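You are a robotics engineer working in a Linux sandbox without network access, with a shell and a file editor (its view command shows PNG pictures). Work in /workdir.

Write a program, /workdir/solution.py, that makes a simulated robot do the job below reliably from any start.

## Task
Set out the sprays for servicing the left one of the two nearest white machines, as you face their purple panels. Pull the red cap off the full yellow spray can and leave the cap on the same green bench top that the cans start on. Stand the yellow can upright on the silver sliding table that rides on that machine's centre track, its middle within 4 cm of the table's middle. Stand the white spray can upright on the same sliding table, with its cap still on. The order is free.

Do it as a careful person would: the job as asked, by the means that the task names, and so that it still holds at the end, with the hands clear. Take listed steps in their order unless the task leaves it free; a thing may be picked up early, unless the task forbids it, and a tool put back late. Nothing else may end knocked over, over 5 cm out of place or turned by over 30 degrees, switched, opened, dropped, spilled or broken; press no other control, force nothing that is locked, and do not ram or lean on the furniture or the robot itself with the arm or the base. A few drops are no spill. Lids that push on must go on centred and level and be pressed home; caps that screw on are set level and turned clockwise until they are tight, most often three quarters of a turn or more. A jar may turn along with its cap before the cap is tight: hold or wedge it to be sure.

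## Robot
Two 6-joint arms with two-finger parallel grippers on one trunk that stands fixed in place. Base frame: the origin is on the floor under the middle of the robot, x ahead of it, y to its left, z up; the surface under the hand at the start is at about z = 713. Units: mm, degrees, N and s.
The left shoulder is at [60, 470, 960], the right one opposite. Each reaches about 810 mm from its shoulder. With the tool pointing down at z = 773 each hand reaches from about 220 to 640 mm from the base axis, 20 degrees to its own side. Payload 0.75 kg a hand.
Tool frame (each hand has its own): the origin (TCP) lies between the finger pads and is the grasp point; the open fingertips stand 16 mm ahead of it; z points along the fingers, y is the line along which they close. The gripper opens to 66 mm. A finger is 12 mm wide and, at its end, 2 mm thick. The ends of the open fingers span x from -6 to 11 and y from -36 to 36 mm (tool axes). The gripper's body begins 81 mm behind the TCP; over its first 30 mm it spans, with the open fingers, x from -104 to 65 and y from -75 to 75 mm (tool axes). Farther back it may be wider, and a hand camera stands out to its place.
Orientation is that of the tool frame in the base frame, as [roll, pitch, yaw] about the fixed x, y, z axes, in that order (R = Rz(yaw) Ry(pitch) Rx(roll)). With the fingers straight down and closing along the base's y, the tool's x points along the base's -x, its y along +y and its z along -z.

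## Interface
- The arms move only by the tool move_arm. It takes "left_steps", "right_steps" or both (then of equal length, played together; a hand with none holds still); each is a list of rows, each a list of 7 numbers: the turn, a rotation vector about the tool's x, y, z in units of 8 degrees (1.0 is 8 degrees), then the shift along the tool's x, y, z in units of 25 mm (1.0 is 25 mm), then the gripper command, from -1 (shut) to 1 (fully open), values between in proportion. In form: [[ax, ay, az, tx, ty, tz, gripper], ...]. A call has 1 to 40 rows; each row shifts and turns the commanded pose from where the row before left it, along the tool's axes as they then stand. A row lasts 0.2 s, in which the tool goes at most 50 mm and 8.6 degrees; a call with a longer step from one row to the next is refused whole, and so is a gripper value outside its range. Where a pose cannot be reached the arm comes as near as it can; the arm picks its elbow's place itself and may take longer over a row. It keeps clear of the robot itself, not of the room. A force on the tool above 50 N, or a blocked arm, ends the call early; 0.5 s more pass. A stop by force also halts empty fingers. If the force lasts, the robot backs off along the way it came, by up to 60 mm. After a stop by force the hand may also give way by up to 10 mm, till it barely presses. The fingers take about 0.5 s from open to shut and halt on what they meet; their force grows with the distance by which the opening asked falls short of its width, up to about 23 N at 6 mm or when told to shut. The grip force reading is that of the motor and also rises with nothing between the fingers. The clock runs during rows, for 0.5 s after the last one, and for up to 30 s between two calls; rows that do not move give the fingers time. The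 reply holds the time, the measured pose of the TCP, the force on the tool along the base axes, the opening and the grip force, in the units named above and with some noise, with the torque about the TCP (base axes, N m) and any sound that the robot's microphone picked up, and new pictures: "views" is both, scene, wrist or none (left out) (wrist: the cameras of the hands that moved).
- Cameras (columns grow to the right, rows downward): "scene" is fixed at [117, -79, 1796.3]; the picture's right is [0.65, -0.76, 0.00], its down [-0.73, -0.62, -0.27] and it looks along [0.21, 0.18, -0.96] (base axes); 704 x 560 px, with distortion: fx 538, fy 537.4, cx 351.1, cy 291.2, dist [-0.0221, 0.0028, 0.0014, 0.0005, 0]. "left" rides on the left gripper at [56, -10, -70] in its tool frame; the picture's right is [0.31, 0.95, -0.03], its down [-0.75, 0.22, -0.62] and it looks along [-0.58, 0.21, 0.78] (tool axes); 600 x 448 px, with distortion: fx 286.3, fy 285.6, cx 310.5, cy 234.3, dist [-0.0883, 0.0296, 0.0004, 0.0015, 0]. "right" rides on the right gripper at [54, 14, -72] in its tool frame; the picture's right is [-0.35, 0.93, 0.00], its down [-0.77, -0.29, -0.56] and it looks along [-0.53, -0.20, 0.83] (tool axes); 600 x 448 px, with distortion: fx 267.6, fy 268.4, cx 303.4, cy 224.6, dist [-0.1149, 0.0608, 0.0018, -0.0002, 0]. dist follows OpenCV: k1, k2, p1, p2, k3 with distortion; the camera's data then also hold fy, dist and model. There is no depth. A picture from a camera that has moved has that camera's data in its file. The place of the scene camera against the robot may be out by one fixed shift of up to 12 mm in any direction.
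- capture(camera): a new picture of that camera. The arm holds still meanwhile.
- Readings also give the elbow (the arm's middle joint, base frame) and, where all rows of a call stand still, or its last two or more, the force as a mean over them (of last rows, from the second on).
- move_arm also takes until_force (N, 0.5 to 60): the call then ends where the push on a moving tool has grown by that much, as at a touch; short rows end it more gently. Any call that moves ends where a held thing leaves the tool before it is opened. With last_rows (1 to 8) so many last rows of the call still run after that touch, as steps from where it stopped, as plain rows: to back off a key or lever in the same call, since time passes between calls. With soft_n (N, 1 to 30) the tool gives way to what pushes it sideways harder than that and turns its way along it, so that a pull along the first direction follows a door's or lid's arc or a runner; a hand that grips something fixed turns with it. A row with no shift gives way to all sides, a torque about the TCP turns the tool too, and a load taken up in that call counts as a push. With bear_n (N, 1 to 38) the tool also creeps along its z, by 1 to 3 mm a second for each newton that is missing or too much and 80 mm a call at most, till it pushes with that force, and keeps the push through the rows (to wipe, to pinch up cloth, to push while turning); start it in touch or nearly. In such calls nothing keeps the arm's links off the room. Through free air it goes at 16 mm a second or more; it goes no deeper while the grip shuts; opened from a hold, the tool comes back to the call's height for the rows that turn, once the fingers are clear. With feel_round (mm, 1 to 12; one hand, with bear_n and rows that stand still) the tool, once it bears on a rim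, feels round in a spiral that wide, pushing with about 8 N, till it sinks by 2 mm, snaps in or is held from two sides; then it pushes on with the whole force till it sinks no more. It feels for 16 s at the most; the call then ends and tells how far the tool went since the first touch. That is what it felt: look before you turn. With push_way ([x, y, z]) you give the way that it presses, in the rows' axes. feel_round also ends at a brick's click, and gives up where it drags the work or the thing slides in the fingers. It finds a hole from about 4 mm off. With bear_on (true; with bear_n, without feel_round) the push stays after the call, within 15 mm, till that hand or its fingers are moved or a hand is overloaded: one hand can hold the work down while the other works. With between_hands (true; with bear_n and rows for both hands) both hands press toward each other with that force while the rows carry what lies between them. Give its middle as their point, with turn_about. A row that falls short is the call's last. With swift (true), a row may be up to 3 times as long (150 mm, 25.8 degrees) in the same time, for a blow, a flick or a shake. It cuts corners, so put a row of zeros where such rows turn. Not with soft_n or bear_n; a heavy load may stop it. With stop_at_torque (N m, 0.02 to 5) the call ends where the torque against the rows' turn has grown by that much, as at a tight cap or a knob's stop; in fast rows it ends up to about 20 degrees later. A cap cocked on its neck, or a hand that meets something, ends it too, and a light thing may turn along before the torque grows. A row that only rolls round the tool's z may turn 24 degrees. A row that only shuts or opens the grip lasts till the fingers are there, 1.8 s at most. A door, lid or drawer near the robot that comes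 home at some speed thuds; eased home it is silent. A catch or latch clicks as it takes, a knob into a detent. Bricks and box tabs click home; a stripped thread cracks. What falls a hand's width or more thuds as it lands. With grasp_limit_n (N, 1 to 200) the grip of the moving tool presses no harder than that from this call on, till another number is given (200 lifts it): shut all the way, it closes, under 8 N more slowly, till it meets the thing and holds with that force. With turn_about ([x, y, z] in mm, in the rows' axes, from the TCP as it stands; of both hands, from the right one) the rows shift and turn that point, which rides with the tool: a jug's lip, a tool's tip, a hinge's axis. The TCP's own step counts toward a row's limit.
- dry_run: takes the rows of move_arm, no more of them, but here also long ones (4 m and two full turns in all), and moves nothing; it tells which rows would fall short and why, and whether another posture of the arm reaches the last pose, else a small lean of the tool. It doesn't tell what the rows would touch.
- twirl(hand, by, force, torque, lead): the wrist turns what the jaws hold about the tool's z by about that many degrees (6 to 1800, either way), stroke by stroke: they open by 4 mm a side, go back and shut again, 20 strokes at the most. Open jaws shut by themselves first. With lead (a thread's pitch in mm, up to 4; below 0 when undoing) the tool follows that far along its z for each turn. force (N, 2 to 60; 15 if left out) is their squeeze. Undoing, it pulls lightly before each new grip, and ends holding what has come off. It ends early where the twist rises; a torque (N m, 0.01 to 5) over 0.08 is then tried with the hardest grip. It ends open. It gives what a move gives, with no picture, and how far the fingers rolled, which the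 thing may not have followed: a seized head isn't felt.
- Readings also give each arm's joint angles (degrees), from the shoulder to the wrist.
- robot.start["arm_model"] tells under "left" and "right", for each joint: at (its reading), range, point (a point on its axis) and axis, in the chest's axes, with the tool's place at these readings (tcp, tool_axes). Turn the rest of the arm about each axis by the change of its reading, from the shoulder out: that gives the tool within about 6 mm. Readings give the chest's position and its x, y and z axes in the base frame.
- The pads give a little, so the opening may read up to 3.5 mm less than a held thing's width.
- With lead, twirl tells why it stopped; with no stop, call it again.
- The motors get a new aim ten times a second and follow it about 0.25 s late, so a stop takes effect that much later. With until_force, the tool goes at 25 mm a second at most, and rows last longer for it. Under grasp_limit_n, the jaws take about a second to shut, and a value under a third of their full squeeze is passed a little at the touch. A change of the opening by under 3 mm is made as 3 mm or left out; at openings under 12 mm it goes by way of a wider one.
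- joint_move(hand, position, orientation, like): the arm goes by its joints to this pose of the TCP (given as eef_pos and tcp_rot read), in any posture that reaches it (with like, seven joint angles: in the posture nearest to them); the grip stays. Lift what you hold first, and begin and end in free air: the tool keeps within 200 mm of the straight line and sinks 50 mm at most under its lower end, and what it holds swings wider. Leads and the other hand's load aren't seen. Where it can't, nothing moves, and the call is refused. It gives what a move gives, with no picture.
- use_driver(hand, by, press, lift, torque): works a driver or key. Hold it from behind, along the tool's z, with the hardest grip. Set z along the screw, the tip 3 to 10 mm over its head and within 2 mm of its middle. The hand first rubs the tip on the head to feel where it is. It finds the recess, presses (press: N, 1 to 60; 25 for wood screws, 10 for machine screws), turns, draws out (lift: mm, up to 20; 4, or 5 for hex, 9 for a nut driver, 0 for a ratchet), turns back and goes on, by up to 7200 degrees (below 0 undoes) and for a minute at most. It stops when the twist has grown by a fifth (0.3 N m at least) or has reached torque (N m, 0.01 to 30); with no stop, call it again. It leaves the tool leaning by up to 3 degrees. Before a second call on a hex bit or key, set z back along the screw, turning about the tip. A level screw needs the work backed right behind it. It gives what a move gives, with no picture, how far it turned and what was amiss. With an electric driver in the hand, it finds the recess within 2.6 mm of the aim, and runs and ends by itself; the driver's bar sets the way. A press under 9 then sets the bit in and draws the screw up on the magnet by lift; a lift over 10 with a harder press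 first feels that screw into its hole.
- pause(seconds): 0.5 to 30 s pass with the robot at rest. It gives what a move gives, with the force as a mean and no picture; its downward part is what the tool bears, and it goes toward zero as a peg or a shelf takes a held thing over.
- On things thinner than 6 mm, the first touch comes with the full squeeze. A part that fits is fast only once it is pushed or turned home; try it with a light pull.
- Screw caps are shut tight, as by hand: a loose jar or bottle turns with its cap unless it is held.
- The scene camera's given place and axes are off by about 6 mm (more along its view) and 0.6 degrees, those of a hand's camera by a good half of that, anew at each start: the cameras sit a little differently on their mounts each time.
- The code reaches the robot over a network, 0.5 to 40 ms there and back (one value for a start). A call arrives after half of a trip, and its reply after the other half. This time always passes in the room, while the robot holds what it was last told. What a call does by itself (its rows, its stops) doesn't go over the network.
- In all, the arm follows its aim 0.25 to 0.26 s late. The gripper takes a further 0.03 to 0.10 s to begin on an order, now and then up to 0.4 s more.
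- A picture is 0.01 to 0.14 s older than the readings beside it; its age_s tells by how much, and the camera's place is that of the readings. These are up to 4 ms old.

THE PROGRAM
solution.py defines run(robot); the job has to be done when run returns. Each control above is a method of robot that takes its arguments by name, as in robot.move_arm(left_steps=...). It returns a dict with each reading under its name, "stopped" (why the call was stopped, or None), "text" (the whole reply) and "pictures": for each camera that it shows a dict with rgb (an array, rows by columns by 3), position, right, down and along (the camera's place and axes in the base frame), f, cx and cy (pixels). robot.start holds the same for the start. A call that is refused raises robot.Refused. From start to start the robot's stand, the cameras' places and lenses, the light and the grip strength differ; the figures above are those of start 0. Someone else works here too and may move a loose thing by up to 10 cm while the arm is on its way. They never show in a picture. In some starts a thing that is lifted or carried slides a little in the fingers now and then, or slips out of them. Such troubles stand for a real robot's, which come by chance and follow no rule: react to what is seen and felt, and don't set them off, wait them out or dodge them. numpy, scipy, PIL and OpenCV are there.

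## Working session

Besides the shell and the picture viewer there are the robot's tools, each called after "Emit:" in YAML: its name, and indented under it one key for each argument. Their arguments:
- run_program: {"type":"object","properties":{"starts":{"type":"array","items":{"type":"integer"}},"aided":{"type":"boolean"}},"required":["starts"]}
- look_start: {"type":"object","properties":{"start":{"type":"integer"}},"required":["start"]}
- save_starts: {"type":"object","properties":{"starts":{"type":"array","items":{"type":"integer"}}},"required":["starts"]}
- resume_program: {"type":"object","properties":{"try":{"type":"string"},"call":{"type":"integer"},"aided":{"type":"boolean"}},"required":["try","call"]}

Start 0 reads:
t: 0.0
left_eef_pos: [307.5, 177.6, 1114.2]
left_tcp_rot: [179.4, -0.4, -179.9]
left_wrist_force: [-0.8, 0.5, -0.3]
left_moment: [-0.07, -0.02, 0.03]
left_finger_gap: 66.1
left_grip_force: 0.0
left_joint angles: [49.8, 6.4, 0.0, 71.6, 0.0, 102.8, 49.8]
left_elbow: [120.1, 400.1, 1251.9]
right_eef_pos: [277.4, -84.8, 1113.1]
right_tcp_rot: [-179.3, -0.3, -180.0]
right_wrist_force: [0.9, -0.1, 0.7]
right_moment: [-0.07, 0.04, -0.02]
right_finger_gap: 66.1
right_grip_force: 0.0
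right_joint angles: [60.6, 20.2, 0.0, 51.9, 0.0, 108.7, 60.5]
right_elbow: [138.8, -331.0, 1220.9]
chest position: [-0.1, -0.0, 960.0]
chest axes: [[1.0, 0.0003, 0.0], [-0.0003, 1.0, 0.0], [0.0, 0.0, 1.0]]
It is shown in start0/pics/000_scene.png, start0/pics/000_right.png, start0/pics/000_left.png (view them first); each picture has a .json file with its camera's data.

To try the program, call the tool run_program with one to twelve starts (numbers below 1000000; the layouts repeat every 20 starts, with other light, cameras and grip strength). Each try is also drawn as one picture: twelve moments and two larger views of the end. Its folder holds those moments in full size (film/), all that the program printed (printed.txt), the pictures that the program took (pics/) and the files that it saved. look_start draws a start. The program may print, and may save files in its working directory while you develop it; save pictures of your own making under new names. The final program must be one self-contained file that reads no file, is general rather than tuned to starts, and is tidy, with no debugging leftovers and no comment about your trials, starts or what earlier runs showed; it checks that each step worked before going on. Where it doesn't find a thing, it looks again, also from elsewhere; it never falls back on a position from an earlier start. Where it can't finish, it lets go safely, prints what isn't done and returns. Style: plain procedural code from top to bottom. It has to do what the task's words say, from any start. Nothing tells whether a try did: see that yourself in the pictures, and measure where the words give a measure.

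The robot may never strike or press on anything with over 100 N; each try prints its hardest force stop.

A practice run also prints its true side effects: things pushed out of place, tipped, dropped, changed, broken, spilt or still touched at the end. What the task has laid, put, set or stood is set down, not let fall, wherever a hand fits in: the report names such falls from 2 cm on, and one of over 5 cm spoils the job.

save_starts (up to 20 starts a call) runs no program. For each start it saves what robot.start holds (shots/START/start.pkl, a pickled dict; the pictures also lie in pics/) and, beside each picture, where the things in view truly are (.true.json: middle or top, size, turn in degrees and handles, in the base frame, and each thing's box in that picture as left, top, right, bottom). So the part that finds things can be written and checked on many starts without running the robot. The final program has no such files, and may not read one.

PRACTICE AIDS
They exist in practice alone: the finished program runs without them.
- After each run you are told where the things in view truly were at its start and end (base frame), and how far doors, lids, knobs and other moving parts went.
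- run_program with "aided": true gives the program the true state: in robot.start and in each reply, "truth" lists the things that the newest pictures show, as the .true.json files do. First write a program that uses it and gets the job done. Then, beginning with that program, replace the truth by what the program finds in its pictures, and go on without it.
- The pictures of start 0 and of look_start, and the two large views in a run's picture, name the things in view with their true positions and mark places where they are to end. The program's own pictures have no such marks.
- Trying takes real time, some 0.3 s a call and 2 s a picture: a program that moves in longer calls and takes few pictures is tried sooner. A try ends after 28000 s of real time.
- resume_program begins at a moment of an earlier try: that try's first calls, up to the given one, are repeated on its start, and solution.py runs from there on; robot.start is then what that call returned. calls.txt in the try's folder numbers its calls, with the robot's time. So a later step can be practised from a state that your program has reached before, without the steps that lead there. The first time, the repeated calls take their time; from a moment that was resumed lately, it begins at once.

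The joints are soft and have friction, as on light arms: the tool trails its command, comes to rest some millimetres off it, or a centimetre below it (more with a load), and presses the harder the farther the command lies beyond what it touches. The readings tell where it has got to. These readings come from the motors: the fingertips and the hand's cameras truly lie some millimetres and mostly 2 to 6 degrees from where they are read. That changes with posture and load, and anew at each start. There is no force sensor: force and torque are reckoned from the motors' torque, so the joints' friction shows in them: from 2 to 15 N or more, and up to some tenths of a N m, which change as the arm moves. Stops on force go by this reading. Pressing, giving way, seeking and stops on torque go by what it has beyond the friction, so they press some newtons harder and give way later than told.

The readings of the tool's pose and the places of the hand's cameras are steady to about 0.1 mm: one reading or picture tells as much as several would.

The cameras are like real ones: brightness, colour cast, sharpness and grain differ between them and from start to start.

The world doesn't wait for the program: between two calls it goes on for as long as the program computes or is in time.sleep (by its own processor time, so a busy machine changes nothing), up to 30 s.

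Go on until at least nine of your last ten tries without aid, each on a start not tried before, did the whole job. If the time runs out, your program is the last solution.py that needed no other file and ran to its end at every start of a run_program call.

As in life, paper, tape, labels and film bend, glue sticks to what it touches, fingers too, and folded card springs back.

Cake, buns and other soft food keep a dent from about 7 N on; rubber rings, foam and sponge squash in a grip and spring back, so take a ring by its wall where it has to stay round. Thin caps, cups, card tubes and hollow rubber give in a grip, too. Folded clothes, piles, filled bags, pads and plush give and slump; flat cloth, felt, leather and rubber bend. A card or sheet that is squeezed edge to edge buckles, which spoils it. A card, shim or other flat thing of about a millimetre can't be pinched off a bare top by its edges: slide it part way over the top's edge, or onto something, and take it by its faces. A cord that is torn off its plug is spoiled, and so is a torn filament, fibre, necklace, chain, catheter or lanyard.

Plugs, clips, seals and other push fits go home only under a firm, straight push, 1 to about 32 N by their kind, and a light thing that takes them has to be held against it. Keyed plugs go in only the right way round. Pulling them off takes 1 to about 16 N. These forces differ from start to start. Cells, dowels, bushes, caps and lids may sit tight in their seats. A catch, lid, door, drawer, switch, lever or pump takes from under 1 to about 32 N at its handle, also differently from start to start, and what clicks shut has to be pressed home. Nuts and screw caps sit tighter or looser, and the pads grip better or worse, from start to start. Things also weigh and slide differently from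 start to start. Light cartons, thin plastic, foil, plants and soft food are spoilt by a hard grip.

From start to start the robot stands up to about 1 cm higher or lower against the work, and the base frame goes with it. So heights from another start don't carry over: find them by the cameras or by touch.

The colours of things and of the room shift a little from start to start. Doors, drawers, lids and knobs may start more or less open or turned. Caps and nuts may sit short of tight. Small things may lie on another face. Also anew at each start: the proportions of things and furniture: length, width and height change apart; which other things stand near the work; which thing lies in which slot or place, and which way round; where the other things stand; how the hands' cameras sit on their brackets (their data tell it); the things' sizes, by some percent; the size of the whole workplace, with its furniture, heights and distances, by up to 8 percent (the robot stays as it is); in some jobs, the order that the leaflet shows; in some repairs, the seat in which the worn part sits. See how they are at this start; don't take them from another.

```bash
cd /workdir; ls -laR . | head -50; cat start0/pics/*.json; nproc; free -g; python3 -c "import cv2, scipy, numpy; print(cv2.__version__, scipy.__version__, numpy.__version__)"
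```

```text
.:
total 16
drwxr-xr-x  4 agent agent 4096 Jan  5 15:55 .
drwxr-xr-x 22 root  root  4096 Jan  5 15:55 ..
drwxr-xr-x  2 agent agent 4096 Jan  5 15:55 pics
drwxr-xr-x  3 agent agent 4096 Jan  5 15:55 start0

./pics:
total 8
drwxr-xr-x 2 agent agent 4096 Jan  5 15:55 .
drwxr-xr-x 4 agent agent 4096 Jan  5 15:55 ..

./start0:
total 12
drwxr-xr-x 3 agent agent 4096 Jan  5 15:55 .
drwxr-xr-x 4 agent agent 4096 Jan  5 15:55 ..
drwxr-xr-x 2 agent agent 4096 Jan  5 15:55 pics

./start0/pics:
total 1272
drwxr-xr-x 2 agent agent   4096 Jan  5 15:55 .
drwxr-xr-x 3 agent agent   4096 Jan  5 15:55 ..
-rw-r--r-- 1 agent agent    274 Jan  1  1970 000_left.json
-rw-r--r-- 1 agent agent 345650 Jan  1  1970 000_left.png
-rw-r--r-- 1 agent agent    276 Jan  1  1970 000_right.json
-rw-r--r-- 1 agent agent 370608 Jan  1  1970 000_right.png
-rw-r--r-- 1 agent agent    272 Jan  1  1970 000_scene.json
-rw-r--r-- 1 agent agent 559801 Jan  1  1970 000_scene.png
{"position": [251.6, 165.8, 1185.1], "right": [-0.3086, 0.9501, 0.0453], "down": [0.7574, 0.2167, 0.6159], "along": [0.5754, 0.2244, -0.7865], "f": 286.3, "cx": 310.5, "cy": 234.3, "fy": 285.6, "dist": [-0.0883, 0.0296, 0.0004, 0.0015, 0], "model": "radial", "age_s": 0.037}{"position": [222.5, -69.6, 1185.0], "right": [0.3537, 0.9353, -0.009], "down": [0.7743, -0.2873, 0.5637], "along": [0.5247, -0.2064, -0.8259], "f": 267.6, "cx": 303.4, "cy": 224.6, "fy": 268.4, "dist": [-0.1149, 0.0608, 0.0018, -0.0002, 0], "model": "radial", "age_s": 0.031}{"position": [117.0, -79.0, 1796.3], "right": [0.6492, -0.7606, 0.0], "down": [-0.7315, -0.6244, -0.2741], "along": [0.2085, 0.1779, -0.9617], "f": 538.0, "cx": 351.1, "cy": 291.2, "fy": 537.4, "dist": [-0.0221, 0.0028, 0.0014, 0.0005, 0], "model": "radial", "age_s": 0.1}2
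               total        used        free      shared  buff/cache   available
Mem:               3           0           3           0           0           3
Swap:              0           0           0
4.12.0 1.16.1 2.3.5
```

View /workdir/start0/pics/000_scene.png

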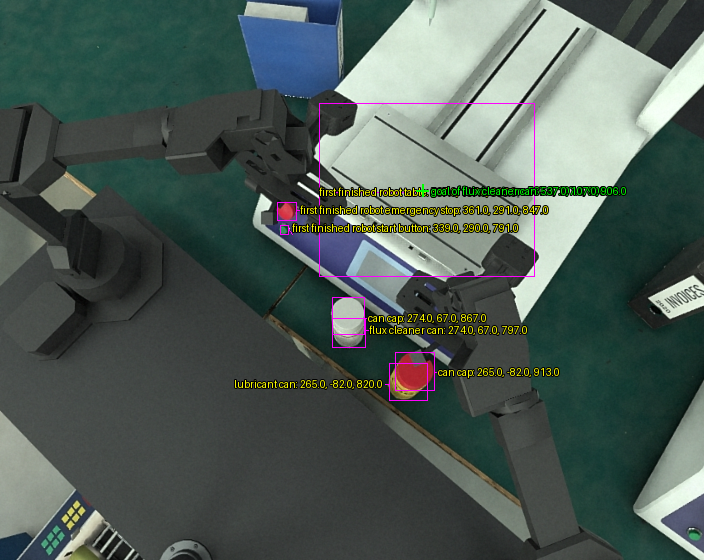

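View /workdir/start0/pics/000_right.png

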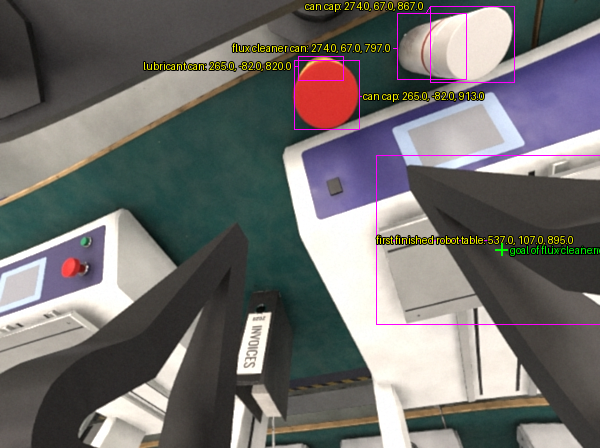

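View /workdir/start0/pics/000_left.png

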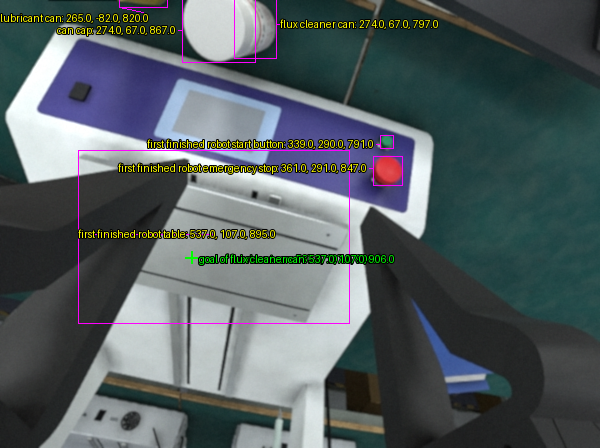

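Emit:
save_starts:
  starts: [0,1,2,3,4,5,6,7,8,9,10,11,12,13,14,15,16,17,18,19]

```text
shots/0: start.pkl, pics/000_scene.true.json, pics/000_right.true.json, pics/000_left.true.json
shots/1: start.pkl, pics/000_scene.true.json, pics/000_right.true.json, pics/000_left.true.json
shots/2: start.pkl, pics/000_scene.true.json, pics/000_right.true.json, pics/000_left.true.json
shots/3: start.pkl, pics/000_scene.true.json, pics/000_right.true.json, pics/000_left.true.json
shots/4: start.pkl, pics/000_scene.true.json, pics/000_right.true.json, pics/000_left.true.json
shots/5: start.pkl, pics/000_scene.true.json, pics/000_right.true.json, pics/000_left.true.json
shots/6: start.pkl, pics/000_scene.true.json, pics/000_right.true.json, pics/000_left.true.json
shots/7: start.pkl, pics/000_scene.true.json, pics/000_right.true.json, pics/000_left.true.json
shots/8: start.pkl, pics/000_scene.true.json, pics/000_right.true.json, pics/000_left.true.json
shots/9: start.pkl, pics/000_scene.true.json, pics/000_right.true.json, pics/000_left.true.json
shots/10: start.pkl, pics/000_scene.true.json, pics/000_right.true.json, pics/000_left.true.json
shots/11: start.pkl, pics/000_scene.true.json, pics/000_right.true.json, pics/000_left.true.json
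shots/12: start.pkl, pics/000_scene.true.json, pics/000_right.true.json, pics/000_left.true.json
shots/13: start.pkl, pics/000_scene.true.json, pics/000_right.true.json, pics/000_left.true.json
shots/14: start.pkl, pics/000_scene.true.json, pics/000_right.true.json, pics/000_left.true.json
shots/15: start.pkl, pics/000_scene.true.json, pics/000_right.true.json, pics/000_left.true.json
shots/16: start.pkl, pics/000_scene.true.json, pics/000_right.true.json, pics/000_left.true.json
shots/17: start.pkl, pics/000_scene.true.json, pics/000_right.true.json, pics/000_left.true.json
shots/18: start.pkl, pics/000_scene.true.json, pics/000_right.true.json, pics/000_left.true.json
shots/19: start.pkl, pics/000_scene.true.json, pics/000_right.true.json, pics/000_left.true.json
```

```bash
cd /workdir; ls shots/0 shots/0/pics; cat shots/0/pics/000_scene.true.json; echo; python3 -c "
import pickle,pprint
d=pickle.load(open('shots/0/start.pkl','rb'))
for k,v in d.items():
    if k!='pictures': print(k, v)
for c,p in d['pictures'].items():
    print(c,{k:(v if k!='rgb' else v.shape) for k,v in p.items()})
"
```

```text
shots/0:
pics
start.pkl

shots/0/pics:
000_left.json
000_left.png
000_left.true.json
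000_right.json
000_right.png
000_right.true.json
000_scene.json
000_scene.png
000_scene.true.json
{"time_s": 0.0, "things": [{"name": "lubricant can", "centre": [265.0, -82.0, 820.0], "size": [58.0, 58.0, 213.0], "yaw": -70.0, "tilt": 0, "foot_top_z": [713.0, 926.0], "box": [389, 363, 427, 400]}, {"name": "first finished robot table", "centre": [537.0, 107.0, 895.0], "moves": "slides", "axis": [1.0, 0.06, 0.0], "now": 0.0, "shut_open": [0.0, 275.0], "box": [319, 103, 534, 276]}, {"name": "flux cleaner can", "centre": [274.0, 67.0, 797.0], "size": [58.0, 58.0, 167.0], "yaw": -159.0, "tilt": 0, "foot_top_z": [713.0, 880.0], "box": [332, 318, 365, 347]}, {"name": "can cap", "centre": [265.0, -82.0, 913.0], "size": [57.0, 56.0, 41.0], "yaw": -70.0, "tilt": 0, "foot_top_z": [893.0, 934.0], "box": [395, 352, 434, 390]}, {"name": "can cap", "centre": [274.0, 67.0, 867.0], "size": [57.0, 56.0, 41.0], "yaw": -159.0, "tilt": 0, "foot_top_z": [847.0, 888.0], "box": [332, 297, 364, 334]}, {"name": "first finished robot emergency stop", "centre": [361.0, 291.0, 847.0], "handles": [[357.0, 291.0, 849.0]], "moves": "slides", "axis": [0.78, 0.05, -0.62], "now": 0.0, "shut_open": [0.0, 8.0], "box": [277, 202, 296, 220]}, {"name": "first finished robot start button", "centre": [339.0, 290.0, 791.0], "handles": [[336.0, 289.0, 794.0]], "moves": "slides", "axis": [0.78, 0.05, -0.62], "now": -0.0, "shut_open": [0.0, 4.0], "box": [280, 225, 288, 234]}]}
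stopped None
text t: 0.0
left_eef_pos: [307.5, 177.6, 1114.2]
left_tcp_rot: [179.4, -0.4, -179.9]
left_wrist_force: [-0.8, 0.5, -0.3]
left_moment: [-0.07, -0.02, 0.03]
left_finger_gap: 66.1
left_grip_force: 0.0
left_joint angles: [49.8, 6.4, 0.0, 71.6, 0.0, 102.8, 49.8]
left_elbow: [120.1, 400.1, 1251.9]
right_eef_pos: [277.4, -84.8, 1113.1]
right_tcp_rot: [-179.3, -0.3, -180.0]
right_wrist_force: [0.9, -0.1, 0.7]
right_moment: [-0.07, 0.04, -0.02]
right_finger_gap: 66.1
right_grip_force: 0.0
right_joint angles: [60.6, 20.2, 0.0, 51.9, 0.0, 108.7, 60.5]
right_elbow: [138.8, -331.0, 1220.9]
chest position: [-0.1, -0.0, 960.0]
chest axes: [[1.0, 0.0003, 0.0], [-0.0003, 1.0, 0.0], [0.0, 0.0, 1.0]]
t 0.0
left_eef_pos [307.5, 177.6, 1114.2]
left_tcp_rot [179.4, -0.4, -179.9]
left_wrist_force [-0.8, 0.5, -0.3]
left_moment [-0.07, -0.02, 0.03]
left_finger_gap 66.1
left_grip_force 0.0
left_joint angles [49.8, 6.4, 0.0, 71.6, 0.0, 102.8, 49.8]
left_elbow [120.1, 400.1, 1251.9]
right_eef_pos [277.4, -84.8, 1113.1]
right_tcp_rot [-179.3, -0.3, -180.0]
right_wrist_force [0.9, -0.1, 0.7]
right_moment [-0.07, 0.04, -0.02]
right_finger_gap 66.1
right_grip_force 0.0
right_joint angles [60.6, 20.2, 0.0, 51.9, 0.0, 108.7, 60.5]
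right_elbow [138.8, -331.0, 1220.9]
chest position [-0.1, -0.0, 960.0]
chest axes [[1.0, 0.0003, 0.0], [-0.0003, 1.0, 0.0], [0.0, 0.0, 1.0]]
arm_model {'left': {'at': [49.77, 6.35, 0.0, 71.63, -0.01, 102.78, 49.83], 'range': [[-175.0, 175.0], [-104.0, 70.0], [0.0, 0.0], [2.0, 178.0], [-175.0, 175.0], [-105.0, 126.0], [-175.0, 175.0]], 'point': [[60.0, 470.0, -48.0], [60.0, 470.0, 0.0], [60.0, 470.0, 0.0], [119.7, 399.5, 291.6], [246.0, 250.1, 333.2], [309.2, 175.4, 354.0], [308.3, 176.5, 249.3]], 'axis': [[0.0, 0.0, -1.0], [0.7635, 0.6458, 0.0], [0.0, 0.0, 0.0], [0.7635, 0.6458, 0.0], [-0.6317, 0.7467, -0.2082], [0.7634, 0.6459, 0.0002], [0.0085, -0.0104, 0.9999]], 'slides': [False, False, False, False, False, False, False], 'tcp': [307.6, 177.5, 154.3], 'tool_axes': [[-1.0, -0.0019, 0.0077], [-0.0019, 0.9999, 0.0104], [-0.0077, 0.0104, -0.9999]]}, 'right': {'at': [60.57, 20.23, 0.0, 51.9, -0.01, 108.67, 60.53], 'range': [[-175.0, 175.0], [-104.0, 70.0], [0.0, 0.0], [2.0, 178.0], [-175.0, 175.0], [-105.0, 126.0], [-175.0, 175.0]], 'point': [[60.0, -470.0, -48.1], [60.0, -470.0, 0.0], [60.0, -470.0, 0.0], [138.4, -331.0, 260.9], [232.0, -165.2, 322.3], [278.7, -82.3, 353.0], [278.0, -83.6, 248.2]], 'axis': [[0.0, 0.0, 1.0], [-0.871, 0.4914, 0.0], [0.0, 0.0, 0.0], [-0.871, 0.4914, 0.0], [0.4677, 0.8289, 0.3069], [-0.8709, 0.4914, -0.0002], [-0.0067, -0.0122, -0.9999]], 'slides': [False, False, False, False, False, False, False], 'tcp': [277.5, -84.7, 153.2], 'tool_axes': [[-1.0, 0.0001, 0.0059], [0.0001, 0.9999, -0.0122], [-0.0059, -0.0122, -0.9999]]}}
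scene {'position': array([ 117. ,  -79. , 1796.3]), 'right': array([ 0.6492, -0.7606,  0.    ]), 'down': array([-0.7315, -0.6244, -0.2741]), 'along': array([ 0.2085,  0.1779, -0.9617]), 'f': 538.0, 'cx': 351.1, 'cy': 291.2, 'fy': 537.4, 'dist': array([-0.0221,  0.0028,  0.0014,  0.0005,  0.    ]), 'model': 'radial', 'age_s': 0.1, 'rgb': (560, 704, 3)}
right {'position': array([ 222.5,  -69.6, 1185. ]), 'right': array([ 0.3537,  0.9353, -0.009 ]), 'down': array([ 0.7743, -0.2873,  0.5637]), 'along': array([ 0.5247, -0.2064, -0.8259]), 'f': 267.6, 'cx': 303.4, 'cy': 224.6, 'fy': 268.4, 'dist': array([-0.1149,  0.0608,  0.0018, -0.0002,  0.    ]), 'model': 'radial', 'age_s': 0.031, 'rgb': (448, 600, 3)}
left {'position': array([ 251.6,  165.8, 1185.1]), 'right': array([-0.3086,  0.9501,  0.0453]), 'down': array([0.7574, 0.2167, 0.6159]), 'along': array([ 0.5754,  0.2244, -0.7865]), 'f': 286.3, 'cx': 310.5, 'cy': 234.3, 'fy': 285.6, 'dist': array([-0.0883,  0.0296,  0.0004,  0.0015,  0.    ]), 'model': 'radial', 'age_s': 0.037, 'rgb': (448, 600, 3)}
```

```bash
cd /workdir; mkdir -p v; python3 -c "
import cv2,numpy as np
for k in range(0,20,6):
    ims=[cv2.imread(f'shots/{i}/pics/000_scene.png') if i<20 else np.zeros((560,704,3),np.uint8) for i in range(k,k+6)]
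    print([i.shape for i in ims])
    for j,i in enumerate(ims): cv2.putText(i,str(k+j),(10,30),0,1,(0,255,255),2)
    cv2.imwrite(f'v/sc{k}.png',np.vstack([np.hstack(ims[:3]),np.hstack(ims[3:])]))
"
```

```text
[(560, 704, 3), (560, 704, 3), (560, 704, 3), (560, 704, 3), (560, 704, 3), (560, 704, 3)]
[(560, 704, 3), (560, 704, 3), (560, 704, 3), (560, 704, 3), (560, 704, 3), (560, 704, 3)]
[(560, 704, 3), (560, 704, 3), (560, 704, 3), (560, 704, 3), (560, 704, 3), (560, 704, 3)]
[(560, 704, 3), (560, 704, 3), (560, 704, 3), (560, 704, 3), (560, 704, 3), (560, 704, 3)]
```

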